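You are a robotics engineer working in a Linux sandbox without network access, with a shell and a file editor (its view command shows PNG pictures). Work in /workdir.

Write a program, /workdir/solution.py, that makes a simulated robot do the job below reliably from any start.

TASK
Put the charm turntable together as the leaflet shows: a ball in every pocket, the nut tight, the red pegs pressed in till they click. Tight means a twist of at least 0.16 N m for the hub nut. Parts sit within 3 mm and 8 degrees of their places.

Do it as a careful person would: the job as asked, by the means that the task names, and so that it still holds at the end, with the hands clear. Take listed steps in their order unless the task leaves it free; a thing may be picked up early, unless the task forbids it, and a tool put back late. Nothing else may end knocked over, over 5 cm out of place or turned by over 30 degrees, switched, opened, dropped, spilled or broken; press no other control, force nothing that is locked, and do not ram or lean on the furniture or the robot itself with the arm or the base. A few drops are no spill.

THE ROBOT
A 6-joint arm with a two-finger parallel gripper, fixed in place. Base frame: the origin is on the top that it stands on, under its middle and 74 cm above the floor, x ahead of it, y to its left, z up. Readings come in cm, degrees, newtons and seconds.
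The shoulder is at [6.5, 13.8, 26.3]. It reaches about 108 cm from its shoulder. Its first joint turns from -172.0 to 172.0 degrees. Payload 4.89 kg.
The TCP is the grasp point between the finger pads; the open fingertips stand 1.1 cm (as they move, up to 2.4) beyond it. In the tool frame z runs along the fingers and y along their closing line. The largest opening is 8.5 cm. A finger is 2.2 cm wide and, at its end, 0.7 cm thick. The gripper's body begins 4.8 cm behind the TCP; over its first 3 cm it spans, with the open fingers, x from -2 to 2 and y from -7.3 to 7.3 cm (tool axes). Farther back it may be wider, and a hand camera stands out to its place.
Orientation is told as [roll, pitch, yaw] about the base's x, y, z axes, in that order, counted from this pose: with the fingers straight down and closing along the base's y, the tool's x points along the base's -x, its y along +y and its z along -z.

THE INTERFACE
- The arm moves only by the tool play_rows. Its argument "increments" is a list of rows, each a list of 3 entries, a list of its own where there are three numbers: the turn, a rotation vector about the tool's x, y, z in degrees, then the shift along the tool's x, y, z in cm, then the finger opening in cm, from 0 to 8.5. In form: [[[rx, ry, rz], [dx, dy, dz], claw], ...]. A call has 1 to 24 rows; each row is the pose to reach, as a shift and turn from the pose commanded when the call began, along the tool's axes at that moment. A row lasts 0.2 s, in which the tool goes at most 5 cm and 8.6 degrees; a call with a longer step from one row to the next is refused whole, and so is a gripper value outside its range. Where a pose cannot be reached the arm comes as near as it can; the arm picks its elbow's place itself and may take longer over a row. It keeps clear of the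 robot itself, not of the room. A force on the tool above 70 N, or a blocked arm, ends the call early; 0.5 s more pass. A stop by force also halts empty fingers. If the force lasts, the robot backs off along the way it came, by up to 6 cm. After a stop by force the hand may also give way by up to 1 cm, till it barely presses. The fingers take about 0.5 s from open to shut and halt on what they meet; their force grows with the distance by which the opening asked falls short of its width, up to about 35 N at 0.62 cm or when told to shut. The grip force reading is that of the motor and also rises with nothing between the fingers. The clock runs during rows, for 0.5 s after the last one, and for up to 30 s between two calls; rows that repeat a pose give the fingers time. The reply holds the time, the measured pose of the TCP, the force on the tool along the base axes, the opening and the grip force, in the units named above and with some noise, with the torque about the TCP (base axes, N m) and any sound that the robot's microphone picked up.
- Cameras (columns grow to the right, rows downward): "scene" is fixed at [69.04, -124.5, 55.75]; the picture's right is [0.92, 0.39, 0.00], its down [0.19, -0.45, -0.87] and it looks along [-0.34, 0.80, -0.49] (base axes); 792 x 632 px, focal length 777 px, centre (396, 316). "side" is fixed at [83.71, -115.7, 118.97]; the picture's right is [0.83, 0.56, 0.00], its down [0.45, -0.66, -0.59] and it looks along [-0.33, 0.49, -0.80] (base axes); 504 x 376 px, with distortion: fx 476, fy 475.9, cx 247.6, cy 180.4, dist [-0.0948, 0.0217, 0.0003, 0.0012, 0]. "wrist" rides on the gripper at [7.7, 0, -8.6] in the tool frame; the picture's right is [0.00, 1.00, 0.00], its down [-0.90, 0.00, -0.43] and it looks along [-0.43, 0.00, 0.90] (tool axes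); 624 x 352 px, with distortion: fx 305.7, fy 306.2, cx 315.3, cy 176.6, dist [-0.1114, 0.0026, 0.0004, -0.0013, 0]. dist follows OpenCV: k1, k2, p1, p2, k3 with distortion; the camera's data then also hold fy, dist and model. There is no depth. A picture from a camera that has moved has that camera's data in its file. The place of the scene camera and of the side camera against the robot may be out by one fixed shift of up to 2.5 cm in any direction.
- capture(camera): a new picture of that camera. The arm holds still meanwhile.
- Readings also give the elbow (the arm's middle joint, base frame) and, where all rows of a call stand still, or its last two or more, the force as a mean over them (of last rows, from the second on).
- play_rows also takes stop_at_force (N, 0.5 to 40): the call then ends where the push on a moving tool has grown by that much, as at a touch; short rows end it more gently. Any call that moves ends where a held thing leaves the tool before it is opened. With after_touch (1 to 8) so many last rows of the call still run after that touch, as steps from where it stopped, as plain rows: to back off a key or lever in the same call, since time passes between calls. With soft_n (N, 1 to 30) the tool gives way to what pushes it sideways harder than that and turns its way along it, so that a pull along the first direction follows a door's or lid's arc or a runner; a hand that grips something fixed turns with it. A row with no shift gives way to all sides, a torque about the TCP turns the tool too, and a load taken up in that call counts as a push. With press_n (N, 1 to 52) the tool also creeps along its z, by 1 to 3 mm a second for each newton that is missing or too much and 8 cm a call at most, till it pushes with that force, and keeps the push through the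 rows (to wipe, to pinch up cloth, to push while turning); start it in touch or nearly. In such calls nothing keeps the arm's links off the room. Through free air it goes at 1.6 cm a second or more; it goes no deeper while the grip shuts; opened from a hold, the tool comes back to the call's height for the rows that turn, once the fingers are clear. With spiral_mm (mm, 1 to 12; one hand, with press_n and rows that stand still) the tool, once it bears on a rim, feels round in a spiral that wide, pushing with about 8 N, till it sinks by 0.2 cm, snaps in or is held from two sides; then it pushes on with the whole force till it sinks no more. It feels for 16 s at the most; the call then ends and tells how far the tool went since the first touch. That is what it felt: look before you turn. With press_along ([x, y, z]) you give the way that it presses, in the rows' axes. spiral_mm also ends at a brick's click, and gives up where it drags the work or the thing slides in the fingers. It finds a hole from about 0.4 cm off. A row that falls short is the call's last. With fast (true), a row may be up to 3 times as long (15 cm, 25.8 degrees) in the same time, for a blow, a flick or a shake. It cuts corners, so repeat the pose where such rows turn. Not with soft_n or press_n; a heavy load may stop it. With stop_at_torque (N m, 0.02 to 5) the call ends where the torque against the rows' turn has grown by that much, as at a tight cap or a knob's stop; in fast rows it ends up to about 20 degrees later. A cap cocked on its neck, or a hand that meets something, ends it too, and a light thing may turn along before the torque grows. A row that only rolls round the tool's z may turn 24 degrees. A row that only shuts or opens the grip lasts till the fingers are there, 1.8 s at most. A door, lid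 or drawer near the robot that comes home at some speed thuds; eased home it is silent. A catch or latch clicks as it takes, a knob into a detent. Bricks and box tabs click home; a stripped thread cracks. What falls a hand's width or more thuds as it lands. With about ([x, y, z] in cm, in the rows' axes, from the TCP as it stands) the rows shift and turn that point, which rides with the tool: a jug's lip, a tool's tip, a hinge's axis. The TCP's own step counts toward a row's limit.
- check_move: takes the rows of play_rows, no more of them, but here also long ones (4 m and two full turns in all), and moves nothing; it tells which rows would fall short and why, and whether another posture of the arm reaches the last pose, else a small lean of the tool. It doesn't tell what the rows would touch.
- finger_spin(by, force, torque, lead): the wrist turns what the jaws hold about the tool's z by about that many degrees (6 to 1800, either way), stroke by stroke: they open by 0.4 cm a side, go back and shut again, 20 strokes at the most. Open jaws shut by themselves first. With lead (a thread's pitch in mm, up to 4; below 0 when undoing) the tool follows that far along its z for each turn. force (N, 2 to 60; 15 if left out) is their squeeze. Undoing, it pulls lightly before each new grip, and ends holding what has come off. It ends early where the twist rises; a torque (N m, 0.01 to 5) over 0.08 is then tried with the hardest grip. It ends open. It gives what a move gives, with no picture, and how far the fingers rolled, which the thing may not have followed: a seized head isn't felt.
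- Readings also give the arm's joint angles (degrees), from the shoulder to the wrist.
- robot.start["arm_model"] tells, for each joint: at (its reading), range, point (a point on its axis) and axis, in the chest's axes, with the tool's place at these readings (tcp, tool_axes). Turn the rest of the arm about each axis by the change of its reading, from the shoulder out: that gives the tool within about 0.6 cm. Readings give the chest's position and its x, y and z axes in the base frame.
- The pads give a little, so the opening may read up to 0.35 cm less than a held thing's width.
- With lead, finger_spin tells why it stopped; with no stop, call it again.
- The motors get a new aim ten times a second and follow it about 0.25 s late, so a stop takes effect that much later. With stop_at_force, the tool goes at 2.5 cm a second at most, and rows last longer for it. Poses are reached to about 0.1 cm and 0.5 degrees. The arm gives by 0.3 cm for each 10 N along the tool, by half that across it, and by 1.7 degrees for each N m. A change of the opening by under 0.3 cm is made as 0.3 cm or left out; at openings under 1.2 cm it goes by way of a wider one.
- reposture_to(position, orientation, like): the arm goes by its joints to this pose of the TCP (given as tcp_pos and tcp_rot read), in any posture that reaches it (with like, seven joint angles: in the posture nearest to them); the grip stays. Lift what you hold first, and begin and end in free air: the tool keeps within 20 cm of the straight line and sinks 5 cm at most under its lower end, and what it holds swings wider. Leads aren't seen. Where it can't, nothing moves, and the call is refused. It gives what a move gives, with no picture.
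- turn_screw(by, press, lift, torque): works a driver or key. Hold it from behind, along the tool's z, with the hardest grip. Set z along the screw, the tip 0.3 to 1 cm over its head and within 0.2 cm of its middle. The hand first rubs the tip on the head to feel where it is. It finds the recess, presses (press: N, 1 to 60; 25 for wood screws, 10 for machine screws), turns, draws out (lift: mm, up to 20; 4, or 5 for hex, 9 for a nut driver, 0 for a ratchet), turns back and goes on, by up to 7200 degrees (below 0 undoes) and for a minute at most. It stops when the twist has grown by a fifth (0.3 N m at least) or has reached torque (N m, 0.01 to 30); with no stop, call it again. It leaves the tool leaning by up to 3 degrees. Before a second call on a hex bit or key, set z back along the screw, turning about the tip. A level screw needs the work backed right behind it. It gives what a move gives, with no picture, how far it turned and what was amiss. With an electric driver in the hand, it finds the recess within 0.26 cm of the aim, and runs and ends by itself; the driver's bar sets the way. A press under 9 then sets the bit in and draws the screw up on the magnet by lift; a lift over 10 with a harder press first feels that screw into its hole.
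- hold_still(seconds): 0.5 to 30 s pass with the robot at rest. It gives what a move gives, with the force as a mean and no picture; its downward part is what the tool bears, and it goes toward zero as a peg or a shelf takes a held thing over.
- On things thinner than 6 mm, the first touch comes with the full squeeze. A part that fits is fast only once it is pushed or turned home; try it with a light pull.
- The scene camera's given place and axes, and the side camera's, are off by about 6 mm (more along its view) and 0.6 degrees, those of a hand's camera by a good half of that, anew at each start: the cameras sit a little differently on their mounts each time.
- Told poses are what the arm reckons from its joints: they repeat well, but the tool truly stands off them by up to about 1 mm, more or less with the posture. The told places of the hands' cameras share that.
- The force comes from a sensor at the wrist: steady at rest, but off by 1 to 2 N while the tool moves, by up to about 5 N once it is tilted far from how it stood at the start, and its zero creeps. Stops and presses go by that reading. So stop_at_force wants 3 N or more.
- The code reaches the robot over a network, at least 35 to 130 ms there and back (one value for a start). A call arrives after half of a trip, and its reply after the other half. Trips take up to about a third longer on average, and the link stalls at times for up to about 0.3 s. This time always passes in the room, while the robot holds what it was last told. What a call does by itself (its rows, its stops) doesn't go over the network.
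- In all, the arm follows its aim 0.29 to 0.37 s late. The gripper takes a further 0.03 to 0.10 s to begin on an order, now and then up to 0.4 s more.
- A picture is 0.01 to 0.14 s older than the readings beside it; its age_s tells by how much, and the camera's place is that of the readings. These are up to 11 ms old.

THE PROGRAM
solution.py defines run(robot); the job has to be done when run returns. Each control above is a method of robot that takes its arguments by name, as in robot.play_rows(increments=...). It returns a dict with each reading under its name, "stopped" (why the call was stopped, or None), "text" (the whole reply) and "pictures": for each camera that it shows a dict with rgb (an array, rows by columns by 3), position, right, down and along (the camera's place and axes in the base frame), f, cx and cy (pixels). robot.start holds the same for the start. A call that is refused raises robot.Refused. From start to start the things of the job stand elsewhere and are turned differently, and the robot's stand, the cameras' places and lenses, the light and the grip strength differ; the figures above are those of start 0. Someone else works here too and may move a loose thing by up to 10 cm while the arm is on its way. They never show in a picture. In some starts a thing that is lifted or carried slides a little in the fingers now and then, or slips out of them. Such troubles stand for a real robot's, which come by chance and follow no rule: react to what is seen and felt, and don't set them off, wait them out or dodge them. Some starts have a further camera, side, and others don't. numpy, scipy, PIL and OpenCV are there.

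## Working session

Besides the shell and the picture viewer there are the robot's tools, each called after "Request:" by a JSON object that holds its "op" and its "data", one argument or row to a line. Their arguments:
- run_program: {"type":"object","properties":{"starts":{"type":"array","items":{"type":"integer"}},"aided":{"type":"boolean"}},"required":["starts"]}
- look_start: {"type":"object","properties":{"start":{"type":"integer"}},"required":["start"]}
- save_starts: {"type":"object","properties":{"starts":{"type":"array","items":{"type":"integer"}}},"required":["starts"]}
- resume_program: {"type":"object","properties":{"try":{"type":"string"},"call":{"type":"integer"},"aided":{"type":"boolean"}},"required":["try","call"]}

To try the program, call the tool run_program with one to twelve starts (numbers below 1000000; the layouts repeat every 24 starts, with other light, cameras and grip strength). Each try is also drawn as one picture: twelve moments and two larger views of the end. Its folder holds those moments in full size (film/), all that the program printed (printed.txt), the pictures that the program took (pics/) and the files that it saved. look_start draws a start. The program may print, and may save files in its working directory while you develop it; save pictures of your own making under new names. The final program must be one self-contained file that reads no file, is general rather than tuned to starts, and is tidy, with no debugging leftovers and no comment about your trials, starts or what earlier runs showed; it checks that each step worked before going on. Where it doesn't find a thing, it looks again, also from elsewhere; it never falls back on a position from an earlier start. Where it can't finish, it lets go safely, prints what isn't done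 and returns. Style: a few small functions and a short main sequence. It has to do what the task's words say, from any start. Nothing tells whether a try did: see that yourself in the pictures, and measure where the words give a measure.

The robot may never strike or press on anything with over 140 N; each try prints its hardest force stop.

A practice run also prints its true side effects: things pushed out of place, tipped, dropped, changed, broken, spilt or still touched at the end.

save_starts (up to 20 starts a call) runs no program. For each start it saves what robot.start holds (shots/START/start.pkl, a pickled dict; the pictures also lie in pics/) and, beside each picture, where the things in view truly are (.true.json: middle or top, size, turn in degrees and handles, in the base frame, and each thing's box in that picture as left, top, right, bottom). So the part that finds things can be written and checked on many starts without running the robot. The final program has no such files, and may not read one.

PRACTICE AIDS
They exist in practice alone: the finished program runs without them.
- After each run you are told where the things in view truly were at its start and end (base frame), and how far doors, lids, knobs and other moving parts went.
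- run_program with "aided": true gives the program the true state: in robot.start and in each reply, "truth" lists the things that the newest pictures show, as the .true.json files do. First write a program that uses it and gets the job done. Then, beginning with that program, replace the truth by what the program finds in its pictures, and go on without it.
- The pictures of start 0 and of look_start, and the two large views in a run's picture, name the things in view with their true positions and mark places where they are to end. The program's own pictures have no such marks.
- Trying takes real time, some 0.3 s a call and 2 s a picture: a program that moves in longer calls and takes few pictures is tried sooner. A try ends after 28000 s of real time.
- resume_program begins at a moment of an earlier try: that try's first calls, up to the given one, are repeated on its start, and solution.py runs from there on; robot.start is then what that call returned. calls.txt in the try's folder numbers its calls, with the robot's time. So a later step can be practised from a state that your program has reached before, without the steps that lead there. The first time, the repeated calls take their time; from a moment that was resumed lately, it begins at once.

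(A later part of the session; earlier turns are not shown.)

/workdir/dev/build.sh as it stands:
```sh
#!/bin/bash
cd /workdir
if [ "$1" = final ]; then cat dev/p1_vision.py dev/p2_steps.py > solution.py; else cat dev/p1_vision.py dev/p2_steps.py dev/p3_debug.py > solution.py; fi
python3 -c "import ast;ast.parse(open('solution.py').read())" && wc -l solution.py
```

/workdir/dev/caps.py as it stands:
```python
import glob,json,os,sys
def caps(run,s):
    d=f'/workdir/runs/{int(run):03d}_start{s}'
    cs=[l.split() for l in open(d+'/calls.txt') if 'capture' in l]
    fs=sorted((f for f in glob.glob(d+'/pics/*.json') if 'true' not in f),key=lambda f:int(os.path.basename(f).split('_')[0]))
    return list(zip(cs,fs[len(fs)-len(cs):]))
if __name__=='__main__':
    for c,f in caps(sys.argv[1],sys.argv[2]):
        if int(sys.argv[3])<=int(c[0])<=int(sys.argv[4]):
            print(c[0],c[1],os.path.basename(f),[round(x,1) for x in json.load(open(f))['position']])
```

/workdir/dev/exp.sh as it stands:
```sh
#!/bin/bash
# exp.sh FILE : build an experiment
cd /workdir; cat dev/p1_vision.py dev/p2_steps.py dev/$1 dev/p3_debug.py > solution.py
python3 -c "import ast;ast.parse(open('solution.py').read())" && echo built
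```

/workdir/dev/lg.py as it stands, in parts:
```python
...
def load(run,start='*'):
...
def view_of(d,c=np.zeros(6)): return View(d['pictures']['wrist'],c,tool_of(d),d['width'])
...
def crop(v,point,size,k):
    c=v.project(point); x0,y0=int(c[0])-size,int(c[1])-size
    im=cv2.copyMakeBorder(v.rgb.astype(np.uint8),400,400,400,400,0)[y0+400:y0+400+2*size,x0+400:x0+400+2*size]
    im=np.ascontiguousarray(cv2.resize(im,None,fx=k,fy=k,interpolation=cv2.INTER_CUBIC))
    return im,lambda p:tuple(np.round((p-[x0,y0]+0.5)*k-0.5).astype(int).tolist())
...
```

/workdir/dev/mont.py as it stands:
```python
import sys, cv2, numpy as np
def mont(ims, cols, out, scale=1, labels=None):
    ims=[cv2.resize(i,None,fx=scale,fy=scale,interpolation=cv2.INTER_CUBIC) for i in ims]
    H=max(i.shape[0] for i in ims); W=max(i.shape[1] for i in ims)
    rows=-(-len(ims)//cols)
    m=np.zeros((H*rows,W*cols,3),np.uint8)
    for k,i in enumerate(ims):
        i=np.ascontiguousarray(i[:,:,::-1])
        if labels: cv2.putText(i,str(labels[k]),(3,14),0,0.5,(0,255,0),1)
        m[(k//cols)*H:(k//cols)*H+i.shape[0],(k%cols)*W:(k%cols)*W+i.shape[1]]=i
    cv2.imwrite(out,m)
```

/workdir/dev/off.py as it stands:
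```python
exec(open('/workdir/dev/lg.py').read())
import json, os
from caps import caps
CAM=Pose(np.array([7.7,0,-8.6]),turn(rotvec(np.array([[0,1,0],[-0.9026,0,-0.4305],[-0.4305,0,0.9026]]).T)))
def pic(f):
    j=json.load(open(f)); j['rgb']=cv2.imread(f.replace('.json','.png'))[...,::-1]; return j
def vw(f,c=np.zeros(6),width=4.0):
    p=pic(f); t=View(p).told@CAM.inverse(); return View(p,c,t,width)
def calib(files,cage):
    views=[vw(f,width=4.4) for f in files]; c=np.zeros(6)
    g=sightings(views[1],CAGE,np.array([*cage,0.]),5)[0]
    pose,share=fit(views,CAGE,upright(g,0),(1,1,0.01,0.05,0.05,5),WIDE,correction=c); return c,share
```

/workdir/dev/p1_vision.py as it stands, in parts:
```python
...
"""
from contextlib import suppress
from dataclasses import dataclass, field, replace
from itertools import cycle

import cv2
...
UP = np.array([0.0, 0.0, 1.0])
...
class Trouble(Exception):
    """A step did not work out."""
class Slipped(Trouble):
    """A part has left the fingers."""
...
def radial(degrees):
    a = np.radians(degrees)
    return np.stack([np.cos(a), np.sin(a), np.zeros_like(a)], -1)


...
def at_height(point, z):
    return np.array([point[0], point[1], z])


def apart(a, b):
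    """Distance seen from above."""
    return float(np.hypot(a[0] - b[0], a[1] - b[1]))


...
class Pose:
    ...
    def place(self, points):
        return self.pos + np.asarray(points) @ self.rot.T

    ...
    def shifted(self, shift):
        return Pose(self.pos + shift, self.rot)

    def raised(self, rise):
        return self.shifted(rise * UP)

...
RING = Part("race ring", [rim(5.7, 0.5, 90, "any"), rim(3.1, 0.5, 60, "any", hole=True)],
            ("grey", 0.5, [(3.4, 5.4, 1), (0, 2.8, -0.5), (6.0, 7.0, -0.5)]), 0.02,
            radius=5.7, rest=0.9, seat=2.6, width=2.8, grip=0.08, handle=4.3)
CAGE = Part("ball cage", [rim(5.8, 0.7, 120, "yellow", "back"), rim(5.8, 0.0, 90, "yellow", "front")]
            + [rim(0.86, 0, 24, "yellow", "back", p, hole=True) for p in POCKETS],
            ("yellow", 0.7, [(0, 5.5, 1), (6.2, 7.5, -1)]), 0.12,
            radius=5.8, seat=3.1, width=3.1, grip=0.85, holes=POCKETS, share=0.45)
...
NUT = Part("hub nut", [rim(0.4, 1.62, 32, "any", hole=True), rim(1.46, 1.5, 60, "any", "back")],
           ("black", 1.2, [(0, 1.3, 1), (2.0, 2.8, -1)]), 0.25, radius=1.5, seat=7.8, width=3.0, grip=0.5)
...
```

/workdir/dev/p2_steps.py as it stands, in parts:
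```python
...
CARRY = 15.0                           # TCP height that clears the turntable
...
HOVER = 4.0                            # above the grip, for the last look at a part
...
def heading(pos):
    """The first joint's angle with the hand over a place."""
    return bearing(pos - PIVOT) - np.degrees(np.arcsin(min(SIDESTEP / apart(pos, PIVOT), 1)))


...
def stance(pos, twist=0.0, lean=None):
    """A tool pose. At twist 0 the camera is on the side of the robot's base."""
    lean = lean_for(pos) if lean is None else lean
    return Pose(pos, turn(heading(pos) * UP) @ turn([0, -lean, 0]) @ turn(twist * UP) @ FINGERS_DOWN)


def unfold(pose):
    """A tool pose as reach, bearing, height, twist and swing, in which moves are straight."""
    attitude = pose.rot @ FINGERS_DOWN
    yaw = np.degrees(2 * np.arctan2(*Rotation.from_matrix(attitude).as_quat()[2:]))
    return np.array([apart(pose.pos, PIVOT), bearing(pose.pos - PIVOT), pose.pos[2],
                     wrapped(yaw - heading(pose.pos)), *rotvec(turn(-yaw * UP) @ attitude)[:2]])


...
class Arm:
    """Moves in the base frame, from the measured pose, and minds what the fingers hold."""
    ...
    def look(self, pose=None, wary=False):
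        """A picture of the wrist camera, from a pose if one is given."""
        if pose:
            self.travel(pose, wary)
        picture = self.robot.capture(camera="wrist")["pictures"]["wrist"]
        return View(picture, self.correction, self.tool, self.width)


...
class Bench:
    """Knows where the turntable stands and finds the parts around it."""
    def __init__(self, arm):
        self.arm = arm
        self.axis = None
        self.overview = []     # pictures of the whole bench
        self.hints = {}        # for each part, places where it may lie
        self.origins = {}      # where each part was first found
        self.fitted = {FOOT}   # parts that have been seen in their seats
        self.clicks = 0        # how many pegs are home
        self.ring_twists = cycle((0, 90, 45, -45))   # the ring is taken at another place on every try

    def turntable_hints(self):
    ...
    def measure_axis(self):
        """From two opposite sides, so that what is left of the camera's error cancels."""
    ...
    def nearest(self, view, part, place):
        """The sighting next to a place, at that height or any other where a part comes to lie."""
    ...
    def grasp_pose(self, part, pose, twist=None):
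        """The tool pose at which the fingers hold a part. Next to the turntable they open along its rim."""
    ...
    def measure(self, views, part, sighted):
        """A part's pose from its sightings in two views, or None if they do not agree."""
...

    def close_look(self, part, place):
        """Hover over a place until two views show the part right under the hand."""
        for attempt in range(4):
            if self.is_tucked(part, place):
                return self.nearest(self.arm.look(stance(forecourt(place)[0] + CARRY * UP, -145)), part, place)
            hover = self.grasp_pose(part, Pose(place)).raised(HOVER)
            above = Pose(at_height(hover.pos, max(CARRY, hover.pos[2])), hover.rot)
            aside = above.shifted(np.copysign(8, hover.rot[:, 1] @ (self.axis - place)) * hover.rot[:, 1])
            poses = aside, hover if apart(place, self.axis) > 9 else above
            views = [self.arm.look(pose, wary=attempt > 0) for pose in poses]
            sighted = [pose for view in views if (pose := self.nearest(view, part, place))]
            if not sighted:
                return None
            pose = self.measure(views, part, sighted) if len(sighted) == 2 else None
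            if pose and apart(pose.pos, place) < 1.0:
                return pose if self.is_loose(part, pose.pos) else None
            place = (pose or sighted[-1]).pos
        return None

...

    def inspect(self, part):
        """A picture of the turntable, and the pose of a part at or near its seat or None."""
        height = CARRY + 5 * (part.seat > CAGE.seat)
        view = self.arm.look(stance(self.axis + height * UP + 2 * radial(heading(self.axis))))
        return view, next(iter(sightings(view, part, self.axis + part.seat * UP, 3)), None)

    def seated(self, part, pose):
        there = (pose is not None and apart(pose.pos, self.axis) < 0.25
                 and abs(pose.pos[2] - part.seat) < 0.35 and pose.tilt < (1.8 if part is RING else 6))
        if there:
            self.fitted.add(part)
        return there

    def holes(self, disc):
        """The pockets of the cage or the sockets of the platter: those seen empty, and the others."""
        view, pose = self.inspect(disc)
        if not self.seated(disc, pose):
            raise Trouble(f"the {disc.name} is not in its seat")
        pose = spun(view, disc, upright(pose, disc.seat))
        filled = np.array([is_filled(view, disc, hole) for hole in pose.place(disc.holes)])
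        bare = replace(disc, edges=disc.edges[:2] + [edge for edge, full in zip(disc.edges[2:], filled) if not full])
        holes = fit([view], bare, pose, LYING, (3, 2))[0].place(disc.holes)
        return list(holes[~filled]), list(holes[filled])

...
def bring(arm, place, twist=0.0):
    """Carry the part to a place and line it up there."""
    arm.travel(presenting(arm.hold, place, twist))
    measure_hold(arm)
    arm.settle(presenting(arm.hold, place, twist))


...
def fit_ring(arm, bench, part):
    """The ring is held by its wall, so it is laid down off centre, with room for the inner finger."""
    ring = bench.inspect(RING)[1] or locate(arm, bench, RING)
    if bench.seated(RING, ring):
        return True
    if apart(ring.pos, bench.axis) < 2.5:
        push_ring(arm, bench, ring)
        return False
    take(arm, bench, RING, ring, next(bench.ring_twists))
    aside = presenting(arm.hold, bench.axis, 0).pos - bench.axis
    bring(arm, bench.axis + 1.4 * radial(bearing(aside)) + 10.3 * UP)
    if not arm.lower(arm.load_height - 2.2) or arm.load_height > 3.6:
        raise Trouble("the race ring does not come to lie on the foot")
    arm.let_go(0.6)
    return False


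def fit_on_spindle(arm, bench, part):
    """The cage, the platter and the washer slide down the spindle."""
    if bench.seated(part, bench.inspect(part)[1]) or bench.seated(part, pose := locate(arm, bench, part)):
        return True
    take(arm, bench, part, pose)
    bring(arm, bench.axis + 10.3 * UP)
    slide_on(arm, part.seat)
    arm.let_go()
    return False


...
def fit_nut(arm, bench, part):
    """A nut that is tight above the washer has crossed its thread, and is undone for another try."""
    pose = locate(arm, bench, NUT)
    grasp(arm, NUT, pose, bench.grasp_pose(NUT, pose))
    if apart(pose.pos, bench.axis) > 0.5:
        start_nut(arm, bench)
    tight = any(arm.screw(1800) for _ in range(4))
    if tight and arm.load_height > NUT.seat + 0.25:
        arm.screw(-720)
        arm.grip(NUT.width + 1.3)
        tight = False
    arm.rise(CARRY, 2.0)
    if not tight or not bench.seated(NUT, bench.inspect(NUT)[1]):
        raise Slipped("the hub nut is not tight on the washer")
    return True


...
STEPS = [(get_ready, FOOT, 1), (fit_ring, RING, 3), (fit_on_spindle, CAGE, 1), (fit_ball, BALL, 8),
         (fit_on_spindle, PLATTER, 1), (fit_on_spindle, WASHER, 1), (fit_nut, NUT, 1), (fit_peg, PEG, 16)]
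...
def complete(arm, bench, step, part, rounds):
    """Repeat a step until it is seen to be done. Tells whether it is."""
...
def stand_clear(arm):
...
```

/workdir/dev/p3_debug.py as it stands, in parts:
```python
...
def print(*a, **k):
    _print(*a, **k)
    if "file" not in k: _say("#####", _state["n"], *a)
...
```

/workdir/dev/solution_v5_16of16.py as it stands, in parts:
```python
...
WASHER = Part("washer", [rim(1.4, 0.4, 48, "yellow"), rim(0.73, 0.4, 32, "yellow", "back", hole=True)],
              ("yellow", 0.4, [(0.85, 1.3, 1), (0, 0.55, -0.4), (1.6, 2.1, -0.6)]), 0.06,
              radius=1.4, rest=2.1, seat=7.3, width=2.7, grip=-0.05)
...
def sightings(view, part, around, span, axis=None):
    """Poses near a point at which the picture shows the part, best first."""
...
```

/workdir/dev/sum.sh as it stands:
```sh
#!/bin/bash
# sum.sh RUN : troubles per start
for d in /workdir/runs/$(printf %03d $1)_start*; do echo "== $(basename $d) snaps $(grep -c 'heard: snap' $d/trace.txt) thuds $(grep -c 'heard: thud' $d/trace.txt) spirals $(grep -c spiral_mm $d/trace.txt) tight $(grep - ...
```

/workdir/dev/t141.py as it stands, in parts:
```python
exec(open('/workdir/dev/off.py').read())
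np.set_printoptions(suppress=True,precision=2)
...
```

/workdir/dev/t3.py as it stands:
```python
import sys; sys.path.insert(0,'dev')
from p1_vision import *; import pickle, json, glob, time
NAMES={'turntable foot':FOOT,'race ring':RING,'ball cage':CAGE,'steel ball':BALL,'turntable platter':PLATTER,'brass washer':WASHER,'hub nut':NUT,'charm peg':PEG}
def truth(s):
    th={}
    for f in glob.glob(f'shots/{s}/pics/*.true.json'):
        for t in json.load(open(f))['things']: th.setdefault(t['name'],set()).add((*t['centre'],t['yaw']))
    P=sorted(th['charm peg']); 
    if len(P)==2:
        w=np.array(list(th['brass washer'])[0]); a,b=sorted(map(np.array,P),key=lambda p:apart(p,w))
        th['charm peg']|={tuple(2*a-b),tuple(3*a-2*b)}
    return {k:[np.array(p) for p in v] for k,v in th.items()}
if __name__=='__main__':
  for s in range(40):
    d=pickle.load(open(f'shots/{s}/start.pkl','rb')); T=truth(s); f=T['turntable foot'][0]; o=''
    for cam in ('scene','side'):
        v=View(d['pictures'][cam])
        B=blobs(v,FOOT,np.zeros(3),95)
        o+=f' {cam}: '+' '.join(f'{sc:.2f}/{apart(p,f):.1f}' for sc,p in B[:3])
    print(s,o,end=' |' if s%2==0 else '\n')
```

View /workdir/dev/m.png

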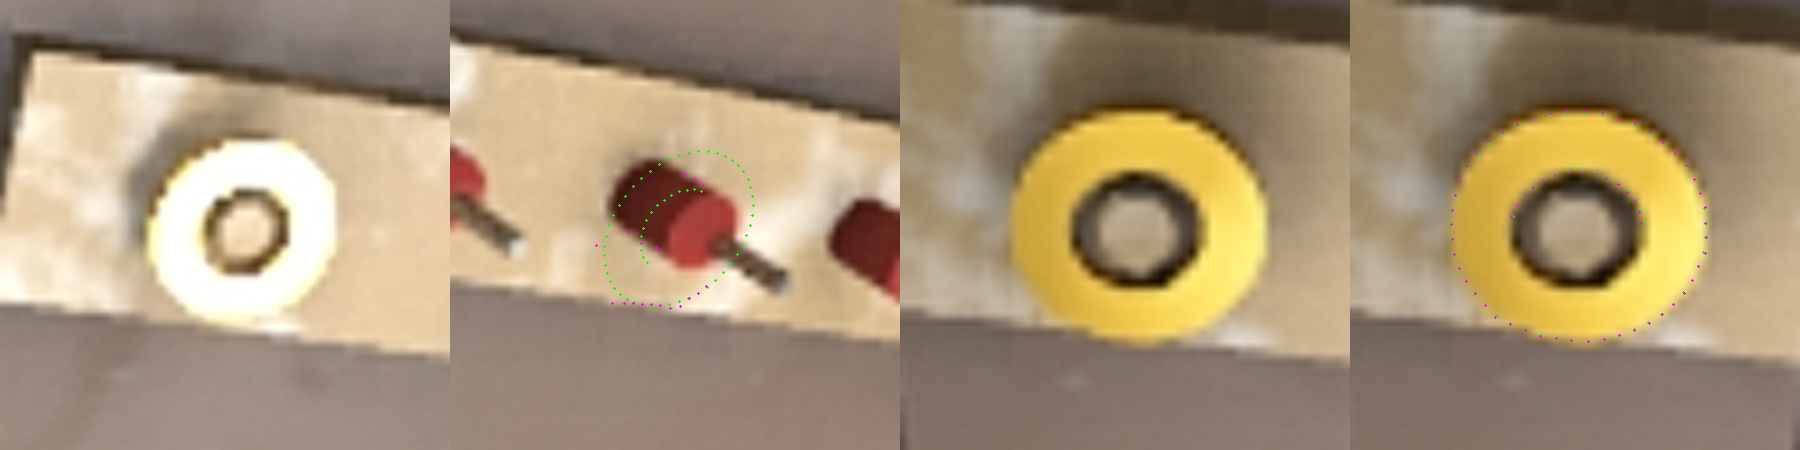

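```bash
cd /workdir && python3 dev/caps.py 49 140 88 215 | awk '{printf "%s %s %s%s%s | ", $1,$2,$4,$5,$6} END{print ""}'; echo; grep -n finger_spin runs/049_start140/calls.txt runs/044_start126/calls.txt; python3 dev/caps.py 49 140 410 490 | awk '{printf "%s %s %s%s%s | ", $1,$2,$4,$5,$6} END{print ""}';  echo; python3 dev/caps.py 44 126 335 390 | awk '{printf "%s %s %s%s%s | ", $1,$2,$4,$5,$6} END{print ""}'; echo; python3 dev/caps.py 49 139 355 504 | awk '{printf "%s %s %s%s%s | ", $1,$2,$4,$5,$6} END{print ""}'; echo;  python3 dev/caps.py 44 122 360 520 | awk '{printf "%s %s %s%s%s | ", $1,$2,$4,$5,$6} END{print ""}'
```

```text
88 157.3 [23.7,-41.3,23.6] | 90 158.6 [23.6,-41.3,23.6] | 92 161.1 [31.5,-64.4,23.6] | 95 166.8 [39.1,-62.1,15.8] | 103 180.7 [23.4,-39.3,38.6] | 105 184.4 [31.9,-46.2,23.6] | 108 191.6 [16.6,-47.7,23.6] | 110 195.4 [23.7,-41.4,23.6] | 112 197.8 [31.4,-64.1,23.6] | 115 203.6 [39.0,-61.7,15.8] | 123 217.7 [23.5,-39.2,38.5] | 125 221.5 [31.9,-46.3,23.6] | 128 228.8 [16.6,-47.7,23.6] | 130 232.5 [23.7,-41.3,23.7] | 132 235.0 [31.4,-64.1,23.5] | 135 240.5 [39.0,-61.8,15.8] | 143 254.0 [23.4,-39.3,38.6] | 145 257.7 [31.9,-46.3,23.5] | 148 264.9 [16.6,-47.7,23.6] | 150 268.6 [23.6,-41.2,23.6] | 152 271.1 [31.4,-64.0,23.6] | 155 276.9 [39.0,-61.7,15.8] | 163 291.2 [23.4,-39.3,22.1] | 171 306.4 [23.6,-41.4,23.6] | 173 307.7 [23.6,-41.3,23.6] | 175 313.8 [26.7,-28.7,23.5] | 178 319.2 [33.9,-25.2,16.6] | 185 331.6 [23.6,-41.3,23.7] | 193 346.9 [23.7,-41.4,23.6] | 195 349.1 [30.7,-30.4,23.5] | 198 354.5 [37.5,-26.4,16.6] | 205 366.9 [23.7,-41.2,23.6] | 213 380.8 [23.6,-41.3,23.5] | 215 383.0 [27.7,-25.3,23.6] | 

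runs/049_start140/calls.txt:470:470 946.8 s finger_spin
runs/049_start140/calls.txt:471:471 1008.9 s finger_spin
runs/049_start140/calls.txt:472:472 1033.3 s finger_spin
runs/044_start126/calls.txt:376:376 717.7 s finger_spin
runs/044_start126/calls.txt:377:377 777.9 s finger_spin
runs/044_start126/calls.txt:378:378 800.9 s finger_spin
415 759.0 [23.5,-39.2,38.6] | 417 763.1 [31.9,-46.1,28.3] | 420 770.3 [16.5,-47.7,28.2] | 423 778.4 [43.2,-63.0,23.5] | 426 784.2 [46.0,-55.5,15.5] | 435 803.3 [16.8,-45.0,21.5] | 447 832.1 [23.6,-39.3,38.5] | 449 836.1 [31.9,-46.2,28.3] | 452 843.3 [16.6,-47.6,28.3] | 455 851.4 [48.5,-47.9,23.6] | 458 857.3 [45.7,-55.3,15.4] | 467 876.5 [16.8,-45.1,21.5] | 475 1037.3 [23.7,-41.3,28.6] | 477 1038.7 [23.8,-41.3,28.6] | 479 1044.3 [28.6,-77.5,23.6] | 482 1048.8 [36.4,-75.8,18.5] | 

340 580.3 [17.2,-47.0,21.4] | 352 606.2 [24.0,-41.2,38.6] | 354 609.9 [32.3,-48.0,28.3] | 357 616.9 [17.0,-49.6,28.3] | 360 624.0 [47.0,-54.1,23.6] | 363 629.6 [46.1,-46.3,15.5] | 372 647.1 [17.2,-47.1,21.4] | 381 804.9 [24.0,-43.2,28.6] | 383 806.1 [24.1,-43.2,28.7] | 385 811.3 [31.2,-77.3,23.1] | 388 815.7 [39.2,-75.3,17.9] | 

355 782.3 [28.4,-74.2,18.5] | 364 799.5 [32.1,-37.1,20.8] | 377 819.9 [26.3,-43.6,28.6] | 379 823.1 [29.3,-78.6,23.0] | 382 827.6 [36.9,-76.8,18.0] | 391 845.0 [18.9,-38.2,20.3] | 405 867.2 [26.4,-43.6,28.6] | 407 870.4 [33.4,-79.4,21.8] | 410 874.8 [41.0,-77.4,16.8] | 419 891.6 [25.9,-44.1,19.3] | 433 914.3 [26.2,-43.6,28.6] | 435 917.0 [36.3,-73.2,23.6] | 438 921.8 [28.3,-74.2,18.4] | 441 926.2 [24.8,-77.2,23.6] | 444 933.5 [32.6,-75.9,18.4] | 453 949.7 [28.0,-45.7,20.8] | 464 972.5 [26.2,-41.6,38.7] | 466 976.3 [34.7,-48.0,28.4] | 469 983.6 [19.5,-50.3,28.3] | 471 987.4 [26.3,-43.6,28.6] | 473 990.6 [29.1,-78.6,23.2] | 476 995.4 [36.8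,-76.9,18.0] | 479 1003.1 [24.7,-77.2,23.6] | 482 1010.5 [32.7,-75.8,18.5] | 491 1026.8 [28.1,-45.8,20.8] | 503 1045.5 [26.2,-43.5,28.6] | 

368 759.2 [25.4,-31.2,19.8] | 379 774.5 [22.3,-39.8,28.6] | 381 777.5 [31.1,-77.1,23.3] | 384 781.9 [38.9,-75.2,18.3] | 393 798.5 [12.5,-36.5,20.5] | 398 808.4 [22.0,-37.8,38.6] | 400 812.0 [30.2,-44.9,28.4] | 403 818.9 [14.8,-45.9,28.3] | 405 822.3 [28.8,-74.0,23.5] | 408 828.0 [36.4,-72.1,15.2] | 411 836.9 [27.3,-72.1,23.6] | 414 845.1 [35.1,-70.3,15.2] | 444 920.7 [23.8,-61.8,23.5] | 447 926.4 [31.8,-60.2,15.2] | 462 961.3 [23.8,-61.8,23.6] | 465 967.0 [31.6,-60.3,15.2] | 468 971.8 [35.4,-77.1,22.5] | 471 976.9 [43.0,-74.7,15.4] | 474 984.7 [31.5,-79.5,21.9] | 477 992.5 [39.3,-77.5,14.8] | 480 996.6 [23.7,-61.9,23.6] | 483 1002.3 [31.8,-60.2,15.2] | 493 1028.9 [38.4,-74.2,8.8] | 500 1040.9 [22.3,-39.6,28.5] | 502 1043.8 [26.6,-76.2,23.5] | 505 1048.1 [34.4,-74.7,18.4] | 508 1055.3 [23.1,-77.7,23.7] | 511 1062.4 [30.9,-76.5,18.4] | 520 1078.9 [12.8,-36.8,20.9] | 
```

```bash
cd /workdir && cat > dev/tslid.py <<'EOF'
exec(open('/workdir/dev/off.py').read())
ims=[];lab=[]
for run_,s,ks in ((49,140,(403,435,467)),(44,126,(340,372)),(49,139,(453,491)),(44,122,(368,393,520))):
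    F={int(c[0]):f for c,f in caps(run_,s)}
    for k in ks:
        k=min(F,key=lambda j:abs(j-k)); im=cv2.imread(F[k].replace('.json','.png'))[::1]
        im=cv2.resize(im[150:300,240:390],None,fx=2.4,fy=2.4,interpolation=cv2.INTER_CUBIC); cv2.putText(im,f'{s}:{k}',(5,22),0,0.7,(0,255,0),2); ims.append(im)
cv2.imwrite('/workdir/dev/m.png',np.vstack([np.hstack(ims[:5]),np.hstack(ims[5:])]))
EOF
python3 dev/tslid.py
```

```text
(no output)
```

View /workdir/dev/m.png

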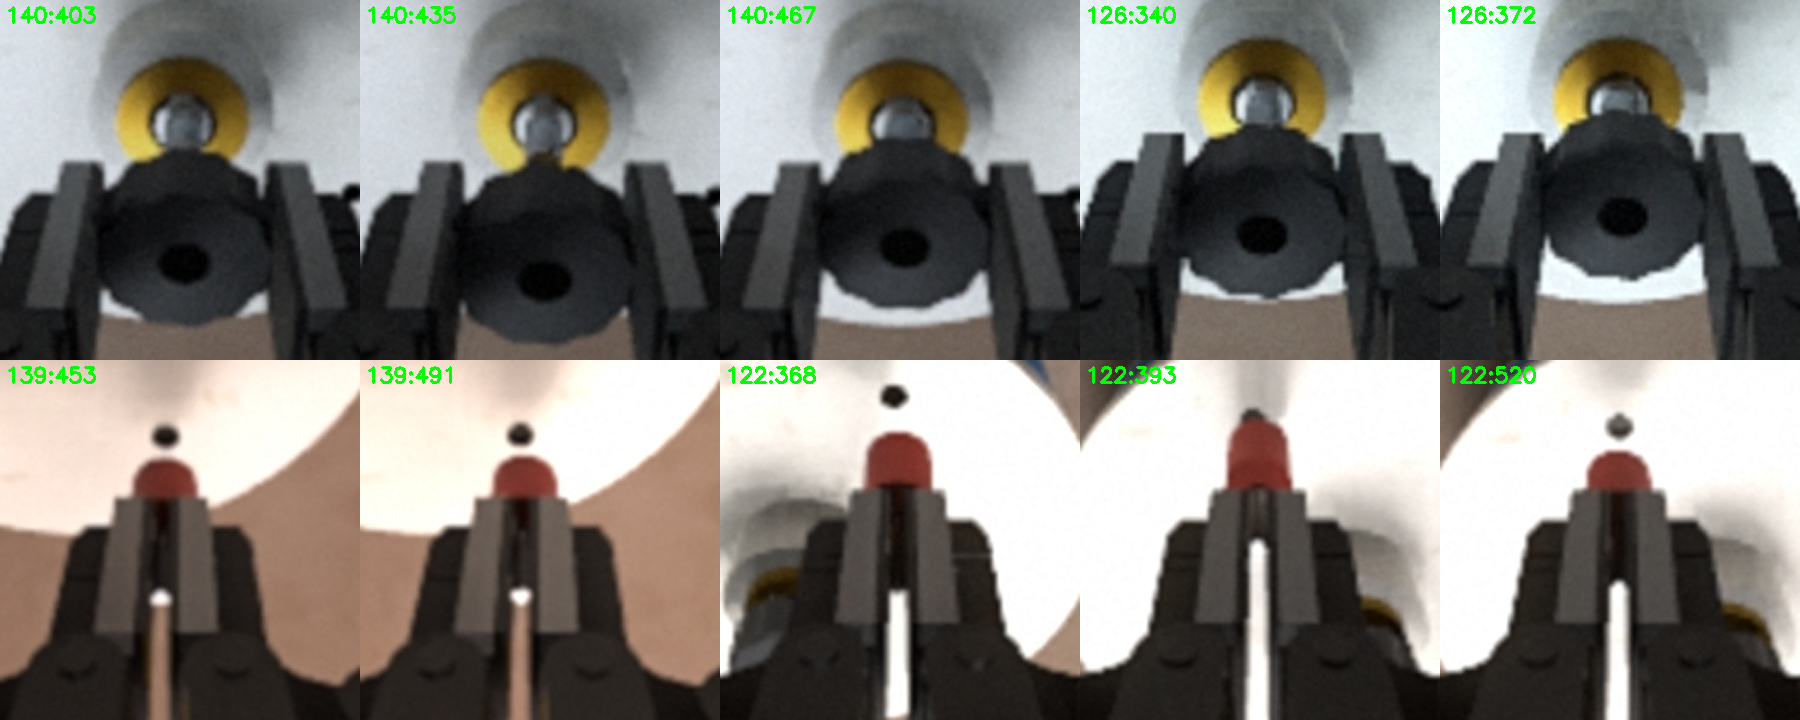

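```bash
cd /workdir && python3 - <<'EOF'
p1=open('dev/p1_vision.py').read(); p2=open('dev/p2_steps.py').read()
def sub(s,a,b):
    assert s.count(a)==1,(s.count(a),a)
    return s.replace(a,b)
p1=sub(p1,'''from contextlib import suppress
''','''from collections import defaultdict
from contextlib import suppress
''')
p1=sub(p1,'from itertools import cycle\n','from itertools import cycle, islice\n')
p2=sub(p2,'''        self.ring_twists = cycle((0, 90, 45, -45))   # the ring is taken at another place on every try
''','''        self.twists = defaultdict(lambda: cycle((0, 90, 45, -45)))   # for each part, another one on every try
''')
p2=sub(p2,'next(bench.ring_twists)','next(bench.twists[RING])')
p2=sub(p2,'''    bring(arm, bench.axis + 10.3 * UP)
''','''    bring(arm, bench.axis + 10.3 * UP, next(bench.twists[part]))
''')
p2=sub(p2,'''    def close_look(self, part, place):
''','''    def viewpoints(self, part, place):
        """Poses from which to look at a place. The later ones help where a glare hides the part."""
        hover = self.grasp_pose(part, Pose(place)).raised(HOVER)
        above, across = at_height(hover.pos, max(CARRY, hover.pos[2])), hover.rot[:, 1]
        yield stance(above + np.copysign(8, across @ (self.axis - place)) * across, unfold(hover)[3])
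        yield hover if apart(place, self.axis) > 9 else Pose(above, hover.rot)
        yield stance(above, 70)
        yield stance(above, -70)

    def close_look(self, part, place):
''')
p2=sub(p2,'''            hover = self.grasp_pose(part, Pose(place)).raised(HOVER)
            above = Pose(at_height(hover.pos, max(CARRY, hover.pos[2])), hover.rot)
            aside = above.shifted(np.copysign(8, hover.rot[:, 1] @ (self.axis - place)) * hover.rot[:, 1])
            poses = aside, hover if apart(place, self.axis) > 9 else above
            views = [self.arm.look(pose, wary=attempt > 0) for pose in poses]
            sighted = [pose for view in views if (pose := self.nearest(view, part, place))]
            if not sighted:
                return None
            pose = self.measure(views, part, sighted) if len(sighted) == 2 else None
''','''            looks = (self.arm.look(pose, attempt > 0 or k > 1) for k, pose in enumerate(self.viewpoints(part, place)))
            seen = list(islice(((view, pose) for view in looks if (pose := self.nearest(view, part, place))), 2))
            if not seen:
                return None
            views, sighted = zip(*seen)
            pose = self.measure(views, part, sighted) if len(seen) == 2 else None
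''')
p2=sub(p2,'''    def inspect(self, part):
        """A picture of the turntable, and the pose of a part at or near its seat or None."""
        height = CARRY + 5 * (part.seat > CAGE.seat)
        view = self.arm.look(stance(self.axis + height * UP + 2 * radial(heading(self.axis))))
''','''    def inspect(self, part, twist=0.0):
        """A picture of the turntable, and the pose of a part at or near its seat or None."""
        height = CARRY + 5 * (part.seat > CAGE.seat)
        view = self.arm.look(stance(self.axis + height * UP + 2 * radial(heading(self.axis) + twist), twist))
''')
p2=sub(p2,'''    def holes(self, disc):
        """The pockets of the cage or the sockets of the platter: those seen empty, and the others."""
        view, pose = self.inspect(disc)
        if not self.seated(disc, pose):
            raise Trouble(f"the {disc.name} is not in its seat")
''','''    def confirm(self, part):
        """A picture, from whichever side, that shows a part in its seat, and its pose."""
        for twist in (0, 70, -70):
            view, pose = self.inspect(part, twist)
            if self.seated(part, pose):
                return view, pose
        raise Trouble(f"the {part.name} is not in its seat")

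    def holes(self, disc):
        """The pockets of the cage or the sockets of the platter: those seen empty, and the others."""
        view, pose = self.confirm(disc)
''')
p2=sub(p2,'''    if not tight or not bench.seated(NUT, bench.inspect(NUT)[1]):
        raise Slipped("the hub nut is not tight on the washer")
    return True
''','''    if not tight:
        raise Slipped("the hub nut is not tight on the washer")
    bench.confirm(NUT)
    return True
''')
open('dev/p1_vision.py','w').write(p1); open('dev/p2_steps.py','w').write(p2)
p3=open('dev/p3_debug.py').read()
print('ok')
EOF
awk 'length>120{print FILENAME": "FNR": "length}' dev/p1_vision.py dev/p2_steps.py; grep -n "def reach" -A12 dev/p2_steps.py | head -40; dev/build.sh
```

```text
ok
92:    def reaches(self, goal):
93-        """Whether the hand can come to a pose, fingers first, without meeting the robot itself."""
94-        rows = self.rows([goal.shifted(-12 * goal.rot[:, 2]), goal])
95-        return "fall short" not in self.robot.check_move(increments=rows)["text"]
96-
97-    def play(self, poses, **options):
98-        self.note(self.robot.play_rows(increments=self.rows(poses), **options))
99-        if self.load and self.width < self.opening + 0.2:
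100-            part, self.load = self.load, None
101-            raise Slipped(f"the {part.name} is not in the fingers")
102-        return self.reply
103-
104-    def move(self, goal, step=4.0, **options):
--
432:def reach(arm, goal, opening, way=UP):
433-    """Bring the open fingers to a goal from a direction, or else back out. Tells whether they are there."""
434-    start = goal.shifted(way * max(min(arm.tool.pos[2], CARRY) - goal.pos[2], 3 if way[2] > 0.999 else 6))
435-    arm.opening = opening
436-    arm.travel(start)
437-    arm.move(goal, 0.5, stop_at_force=5)
438-    there = arm.tool.pos[2] < goal.pos[2] + 0.3
439-    if not there:
440-        arm.move(start, 1.0)
441-    return there
442-
443-
444-def grasp(arm, part, pose, goal):
1334 solution.py
```

Request:
{"op": "run_program", "data": {
  "starts": [141,140,139,131],
  "aided": true
}}

```text
start 141: the program ran to its end; ended at 1025 s after 496 calls; force stops 0; side effects: none; picture: runs/050_start141/film.png
truly, at the start (base frame, cm): turntable foot middle [23.5, -48.3, 4.6], turned 127.0 degrees; race ring middle [21.8, -66.7, 1.2], turned 97.0 degrees; ball cage middle [41.9, -65.0, 0.8], turned 84.0 degrees; steel ball middle [42.6, -32.3, 1.9], turned 74.0 degrees; steel ball middle [43.7, -28.3, 1.9], turned 74.0 degrees; steel ball middle [44.9, -24.2, 1.9], turned 74.0 degrees; steel ball middle [46.1, -20.2, 1.9], turned 74.0 degrees; steel ball middle [38.5, -31.1, 1.9], turned 74.0 degrees; steel ball middle [39.7, -27.1, 1.9], turned 74.0 degrees; steel ball middle [40.9, -23.1, 1.9], turned 74.0 degrees; steel ball middle [42.0, -19.0, 1.9], turned 74.0 degrees; turntable platter middle [21.6, -22.6, 1.3], turned 115.0 degrees; brass washer middle [25.0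, -82.1, 2.3], turned 86.0 degrees; hub nut middle [37.3, -51.3, 0.9], turned 104.0 degrees; charm peg middle [46.5, -83.6, 2.9], turned 86.0 degrees; charm peg middle [41.5, -83.2, 2.9], turned 86.0 degrees
truly, at the end (base frame, cm): turntable foot middle [23.5, -48.3, 4.6], turned 127.0 degrees; race ring middle [23.4, -48.3, 2.9], turned 102.0 degrees; ball cage middle [23.5, -48.2, 3.9], turned 70.0 degrees; steel ball middle [21.7, -44.2, 3.9], turned 35.0 degrees; steel ball middle [19.6, -50.1, 3.9], turned -3.0 degrees; steel ball middle [25.4, -52.2, 3.9], turned 30.0 degrees; turntable platter middle [23.5, -48.2, 6.0], turned 109.0 degrees; brass washer middle [23.5, -48.2, 7.5], turned 86.0 degrees; hub nut middle [23.5, -48.3, 8.7], turned -71.0 degrees; charm peg middle [25.9, -43.2, 7.0], turned 68.0 degrees; charm peg middle [21.1, -53.4, 7.0], turned 68.0 degrees; charm peg middle [18.4, -45.8, 7.0], turned 113.0 degrees; charm peg middle [28.5, -50.7, 7.0], turned 117.0 degrees; ring rest middle [21.8, -66.6, 0.5], turned 97.0 degrees; turntable leaflet middle [-4.2, -60.9, 13.3], turned 86.0 degrees; ball block middle [42.4, -25.6, 0.7], turned 74.0 degrees

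start 140: the program ran to its end; ended at 1020 s after 486 calls; force stops 0; side effects: none; picture: runs/050_start140/film.png
truly, at the start (base frame, cm): turntable foot middle [24.1, -46.9, 4.6], turned 86.0 degrees; race ring middle [19.7, -64.1, 1.2], turned 97.0 degrees; ball cage middle [41.2, -69.0, 0.8], turned 85.0 degrees; steel ball middle [41.3, -33.0, 1.9], turned 76.0 degrees; steel ball middle [42.4, -28.9, 1.9], turned 76.0 degrees; steel ball middle [43.4, -24.9, 1.9], turned 76.0 degrees; steel ball middle [44.5, -20.8, 1.9], turned 76.0 degrees; steel ball middle [37.3, -32.0, 1.9], turned 76.0 degrees; steel ball middle [38.3, -27.9, 1.9], turned 76.0 degrees; steel ball middle [39.3, -23.8, 1.9], turned 76.0 degrees; steel ball middle [40.4, -19.8, 1.9], turned 76.0 degrees; turntable platter middle [20.4, -25.4, 1.3], turned 83.0 degrees; brass washer middle [16.3, -83.0, 2.3], turned 90.0 degrees; hub nut middle [38.8, -52.7, 0.9], turned 114.0 degrees; charm peg middle [37.8, -83.2, 2.9], turned 90.0 degrees; charm peg middle [32.8, -83.2, 2.9], turned 90.0 degrees
truly, at the end (base frame, cm): turntable foot middle [24.1, -46.9, 4.6], turned 86.0 degrees; race ring middle [24.1, -46.9, 2.9], turned 105.0 degrees; ball cage middle [24.2, -46.9, 3.9], turned 74.0 degrees; steel ball middle [21.9, -43.1, 3.9], turned 52.0 degrees; steel ball middle [23.0, -51.3, 3.9], turned 45.0 degrees; steel ball middle [20.3, -49.2, 3.9], turned 0.0 degrees; steel ball middle [26.4, -50.8, 3.9], turned 28.0 degrees; steel ball middle [25.3, -42.8, 3.9], turned 63.0 degrees; steel ball middle [28.0, -44.8, 3.9], turned 10.0 degrees; steel ball middle [19.9, -45.8, 3.9], turned 91.0 degrees; steel ball middle [28.4, -48.1, 3.9], turned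 86.0 degrees; turntable platter middle [24.1, -46.9, 6.0], turned 87.0 degrees; brass washer middle [24.1, -46.9, 7.5], turned 99.0 degrees; hub nut middle [24.1, -46.9, 8.7], turned -50.0 degrees; charm peg middle [28.3, -43.2, 7.0], turned 54.0 degrees; charm peg middle [20.4, -42.7, 7.0], turned 97.0 degrees

start 139: the program ran to its end; ended at 1042 s after 507 calls; force stops 0; side effects: none; picture: runs/050_start139/film.png
truly, at the start (base frame, cm): turntable foot middle [27.1, -49.2, 4.6], turned 100.0 degrees; race ring middle [19.4, -68.4, 1.2], turned 85.0 degrees; ball cage middle [37.7, -68.0, 0.8], turned 106.0 degrees; steel ball middle [41.0, -30.4, 1.9], turned 103.0 degrees; steel ball middle [40.0, -26.3, 1.9], turned 103.0 degrees; steel ball middle [39.1, -22.2, 1.9], turned 103.0 degrees; steel ball middle [38.2, -18.1, 1.9], turned 103.0 degrees; steel ball middle [36.9, -31.3, 1.9], turned 103.0 degrees; steel ball middle [35.9, -27.2, 1.9], turned 103.0 degrees; steel ball middle [35.0, -23.1, 1.9], turned 103.0 degrees; steel ball middle [34.1, -19.0, 1.9], turned 103.0 degrees; turntable platter middle [20.4, -26.0, 1.3], turned 92.0 degrees; brass washer middle [23.1, -79.7, 2.3], turned 71.0 degrees; hub nut middle [42.4, -40.5, 0.9], turned 118.0 degrees; charm peg middle [43.4, -86.8, 2.9], turned 71.0 degrees; charm peg middle [38.7, -85.2, 2.9], turned 71.0 degrees
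truly, at the end (base frame, cm): turntable foot middle [27.1, -49.2, 4.6], turned 100.0 degrees; race ring middle [27.1, -49.3, 2.9], turned 97.0 degrees; ball cage middle [27.2, -49.2, 3.9], turned 100.0 degrees; steel ball middle [28.0, -53.6, 3.9], turned 106.0 degrees; steel ball middle [24.7, -52.9, 3.9], turned 49.0 degrees; steel ball middle [30.8, -51.7, 3.9], turned 104.0 degrees; steel ball middle [29.7, -45.7, 3.9], turned 64.0 degrees; steel ball middle [22.9, -50.0, 3.9], turned 13.0 degrees; turntable platter middle [27.1, -49.2, 6.0], turned 96.0 degrees; brass washer middle [27.1, -49.2, 7.5], turned 75.0 degrees; hub nut middle [27.1, -49.2, 8.7], turned 178.0 degrees; charm peg middle [31.5, -52.8, 7.0], turned 84.0 degrees; charm peg middle [22.7, -45.7, 7.0], turned 84.0 degrees; charm peg middle [23.6, -53.6, 7.0], turned 46.0 degrees; charm peg middle [30.6, -44.8, 7.0], turned 51.0 degrees; ring rest middle [19.4, -68.3, 0.5], turned 85.0 degrees
ball cage: the fingers did not close on the ball cage

start 131: the program ran to its end; ended at 939 s after 468 calls; force stops 0; side effects: none; picture: runs/050_start131/film.png
truly, at the start (base frame, cm): turntable foot middle [28.3, 40.9, 4.6], turned -136.0 degrees; race ring middle [48.9, 45.2, 1.2], turned -142.0 degrees; ball cage middle [32.5, 58.9, 0.8], turned -136.0 degrees; steel ball middle [7.8, 40.9, 1.9], turned -112.0 degrees; steel ball middle [6.3, 37.0, 1.9], turned -112.0 degrees; steel ball middle [4.7, 33.1, 1.9], turned -112.0 degrees; steel ball middle [3.2, 29.2, 1.9], turned -112.0 degrees; steel ball middle [11.7, 39.3, 1.9], turned -112.0 degrees; steel ball middle [10.2, 35.4, 1.9], turned -112.0 degrees; steel ball middle [8.6, 31.5, 1.9], turned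 -112.0 degrees; steel ball middle [7.1, 27.6, 1.9], turned -112.0 degrees; turntable platter middle [17.5, 16.2, 1.3], turned -126.0 degrees; brass washer middle [51.3, 58.6, 2.3], turned -162.0 degrees; hub nut middle [23.4, 52.0, 0.9], turned -113.0 degrees; charm peg middle [44.8, 79.1, 2.9], turned -162.0 degrees; charm peg middle [46.3, 74.3, 2.9], turned -162.0 degrees
truly, at the end (base frame, cm): turntable foot middle [28.3, 40.9, 4.6], turned -136.0 degrees; race ring middle [28.4, 40.9, 2.9], turned -130.0 degrees; ball cage middle [28.2, 40.9, 3.9], turned 22.0 degrees; steel ball middle [29.9, 36.8, 3.9], turned -92.0 degrees; steel ball middle [26.6, 36.8, 3.9], turned -135.0 degrees; steel ball middle [32.2, 39.2, 3.9], turned -175.0 degrees; steel ball middle [29.9, 45.0, 3.9], turned -132.0 degrees; steel ball middle [24.2, 39.2, 3.9], turned -124.0 degrees; steel ball middle [32.3, 42.6, 3.9], turned -129.0 degrees; steel ball middle [24.2, 42.6, 3.9], turned -163.0 degrees; steel ball middle [26.6, 45.0, 3.9], turned -82.0 degrees; turntable platter middle [28.3, 40.9, 6.0], turned -92.0 degrees; brass washer middle [28.3, 40.9, 7.5], turned -157.0 degrees; hub nut middle [28.3, 40.9, 8.7], turned 70.0 degrees; charm peg middle [32.1, 36.7, 7.0], turned 115.0 degrees; charm peg middle [24.2, 37.0, 7.0], turned -169.0 degrees
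```

```bash
cd /workdir && dev/sum.sh 50; for s in 139 140 141; do echo $s; grep "fit measure_hold" runs/050_start$s/trace.txt | awk '{for(i=1;i<=NF;i++) if($i=="share") printf "%s:%s ", $3, $(i+1)} END{print ""}'; done; grep -n "washer" runs/050_start141/trace.txt | cut -c1-170; grep -c "out of reach" runs/050_start131/trace.txt
```

```text
== 050_start131 snaps 4 thuds 0 spirals 0 tight 1 pegtries 4 surveys 1
== 050_start139 snaps 4 thuds 0 spirals 1 tight 1 pegtries 4 surveys 1
99 ball cage: the fingers did not close on the ball cage
== 050_start140 snaps 4 thuds 0 spirals 1 tight 1 pegtries 4 surveys 1
== 050_start141 snaps 4 thuds 0 spirals 0 tight 1 pegtries 4 surveys 1
139
race:0.77 ball:0.92 platter:0.97 washer:0.93 hub:0.92 peg:1.00 peg:0.86 peg:0.93 peg:1.00 
140
race:0.82 ball:0.93 platter:0.94 washer:0.93 hub:0.98 peg:0.94 peg:0.97 peg:0.97 peg:0.87 
141
race:0.77 ball:0.98 platter:0.87 washer:0.91 hub:0.98 peg:0.94 peg:0.97 peg:0.97 peg:0.93 
420:     inspect washer None
426:     measure washer [ 25.05 -81.93   2.1 ] tilt 0.0 [('TRUE', [25.0, -82.1, 2.3], [2.1, 2.5], 0)]
435:     fit measure_hold washer [ 23.61 -48.13  10.37] tilt 0.2 share 0.91 moved [ 0.01  0.02 -0.  ] [('TRUE', [23.6, -48.3, 10.5], [10.3, 10.7], 0)] 
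443:     inspect washer [ 23.51 -48.2    7.3 ] tilt 0.0 [('TRUE', [23.5, -48.3, 7.5], [7.3, 7.7], 0)]
1
```

```bash
cd /workdir && grep "out of reach" runs/050_start131/trace.txt | cut -c1-330; cat > dev/e_glare.py <<'EOF'


def run(robot):
    arm = Arm(robot); bench = Bench(arm)
    arm.correction = np.array([0.26, 0.15, -0.25, -0.37, -0.21, 0.52])
    bench.axis = np.array([21.2, -38.8, 0.0])
    bench.origins = {CAGE: np.array([41.9, -65.0, 0.0]), RING: np.array([21.8, -66.7, 0.0])}
    bench.fitted |= {p for _, p, _ in STEPS[:5]}
    bench.measure_axis()
    for step, part, rounds in STEPS[5:]:
        if not complete(arm, bench, step, part, rounds):
            print("Not done:", part.name); break
    stand_clear(arm)
EOF
dev/exp.sh e_glare.py
```

```text
8 get_ready>calibrate>find>survey>move 15  t 10.7 [19.27, 34.73, 30.02] [0.0, 0.0, 29.8] F [0.1, 0.4, -0.1] T [-0.05, 0.01, 0.0] w 4.44 0.0 ["out of reach, approached as far as the arm can: row 12 (row 12: the arm would meet the robot's body; short by 0.4 cm and 6.0 degrees)"]
built
```

Request:
{"op": "resume_program", "data": {
  "try": "049_start141",
  "call": 354,
  "aided": true
}}

```text
start 141: the program ran to its end; ended at 1126 s after 193 calls; force stops 0; side effects: none; picture: runs/051_start141/film.png
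truly, at the start (base frame, cm): turntable foot middle [23.5, -48.3, 4.6], turned 127.0 degrees; race ring middle [21.8, -66.7, 1.2], turned 97.0 degrees; ball cage middle [41.9, -65.0, 0.8], turned 84.0 degrees; steel ball middle [42.6, -32.3, 1.9], turned 74.0 degrees; steel ball middle [43.7, -28.3, 1.9], turned 74.0 degrees; steel ball middle [44.9, -24.2, 1.9], turned 74.0 degrees; steel ball middle [46.1, -20.2, 1.9], turned 74.0 degrees; steel ball middle [38.5, -31.1, 1.9], turned 74.0 degrees; steel ball middle [39.7, -27.1, 1.9], turned 74.0 degrees; steel ball middle [40.9, -23.1, 1.9], turned 74.0 degrees; steel ball middle [42.0, -19.0, 1.9], turned 74.0 degrees; turntable platter middle [21.6, -22.6, 1.3], turned 115.0 degrees; brass washer middle [25.0, -82.1, 2.3], turned 86.0 degrees; hub nut middle [37.3, -51.3, 0.9], turned 104.0 degrees; charm peg middle [46.5, -83.6, 2.9], turned 86.0 degrees; charm peg middle [41.5, -83.2, 2.9], turned 86.0 degrees
truly, at the end (base frame, cm): turntable foot middle [21.2, -38.8, 4.6], turned 126.0 degrees; race ring middle [21.2, -38.9, 2.9], turned 99.0 degrees; ball cage middle [21.3, -38.8, 3.9], turned 70.0 degrees; steel ball middle [25.2, -37.0, 3.9], turned 7.0 degrees; steel ball middle [17.3, -40.7, 3.9], turned -7.0 degrees; steel ball middle [23.1, -42.8, 3.9], turned 37.0 degrees; turntable platter middle [21.3, -38.8, 6.0], turned 115.0 degrees; brass washer middle [21.2, -38.8, 7.5], turned 83.0 degrees; hub nut middle [21.2, -38.8, 8.7], turned 166.0 degrees; charm peg middle [19.3, -44.1, 7.0], turned 69.0 degrees; charm peg middle [16.0, -36.9, 7.0], turned 115.0 degrees; charm peg middle [23.2, -33.6, 7.0], turned 80.0 degrees; charm peg middle [26.5, -40.8, 7.0], turned 123.0 degrees;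 turntable leaflet middle [-4.2, -60.9, 13.3], turned 86.0 degrees; ball block middle [42.4, -25.6, 0.7], turned 74.0 degrees; ring rest middle [21.9, -66.6, 0.5], turned 97.0 degrees
```

```bash
cd /workdir && dev/sum.sh 51; grep -n "washer\|PIC.*fit_on_spindle.*close_look" runs/051_start141/trace.txt | cut -c1-170
```

```text
== 051_start141 snaps 4 thuds 0 spirals 1 tight 1 pegtries 4 surveys 1
12:     inspect washer None
35:33 PIC 14 fit_on_spindle>locate>find>follow_hints>close_look>look
38:36 PIC 15 fit_on_spindle>locate>find>follow_hints>close_look>look
42:40 PIC 16 fit_on_spindle>locate>find>follow_hints>close_look>look
46:44 PIC 17 fit_on_spindle>locate>find>follow_hints>close_look>look
47:     measure washer [ 25.1  -81.97   2.1 ] tilt 0.0 [('TRUE', [25.0, -82.1, 2.3], [2.1, 2.5], 0)]
56:     fit measure_hold washer [ 21.28 -38.73  10.29] tilt 0.4 share 0.82 moved [ 0.02  0.07 -0.  ] [('TRUE', [21.3, -38.9, 10.5], [10.3, 10.7], 1)] 
66:     inspect washer [ 21.28 -38.76   7.3 ] tilt 0.0 [('TRUE', [21.2, -38.9, 7.5], [7.3, 7.7], 0)]
```

```bash
cd /workdir && cat > dev/t51.py <<'EOF'
exec(open('/workdir/dev/lg.py').read())
L,_=load(51,141); c=np.array([0.26, 0.15, -0.25, -0.37, -0.21, 0.52]); ims=[]
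for k in (14,15,16,17):
    v=view_of(L[k][1],c); p=np.array([25.05,-82,2.5]); ims.append(crop(v,p,45,4)[0])
    d=v.camera.pos-p; print(k,(d/np.linalg.norm(d)).round(2),len(sightings(v,WASHER,at_height(p,2.1),13)))
cv2.imwrite('/workdir/dev/m.png',np.hstack(ims)[...,::-1])
EOF
python3 dev/t51.py
```

```text
14 [-0.32  0.31  0.9 ] 0
15 [-0.01  0.47  0.89] 1
16 [-0.33  0.11  0.94] 0
17 [0.31 0.13 0.94] 1
```

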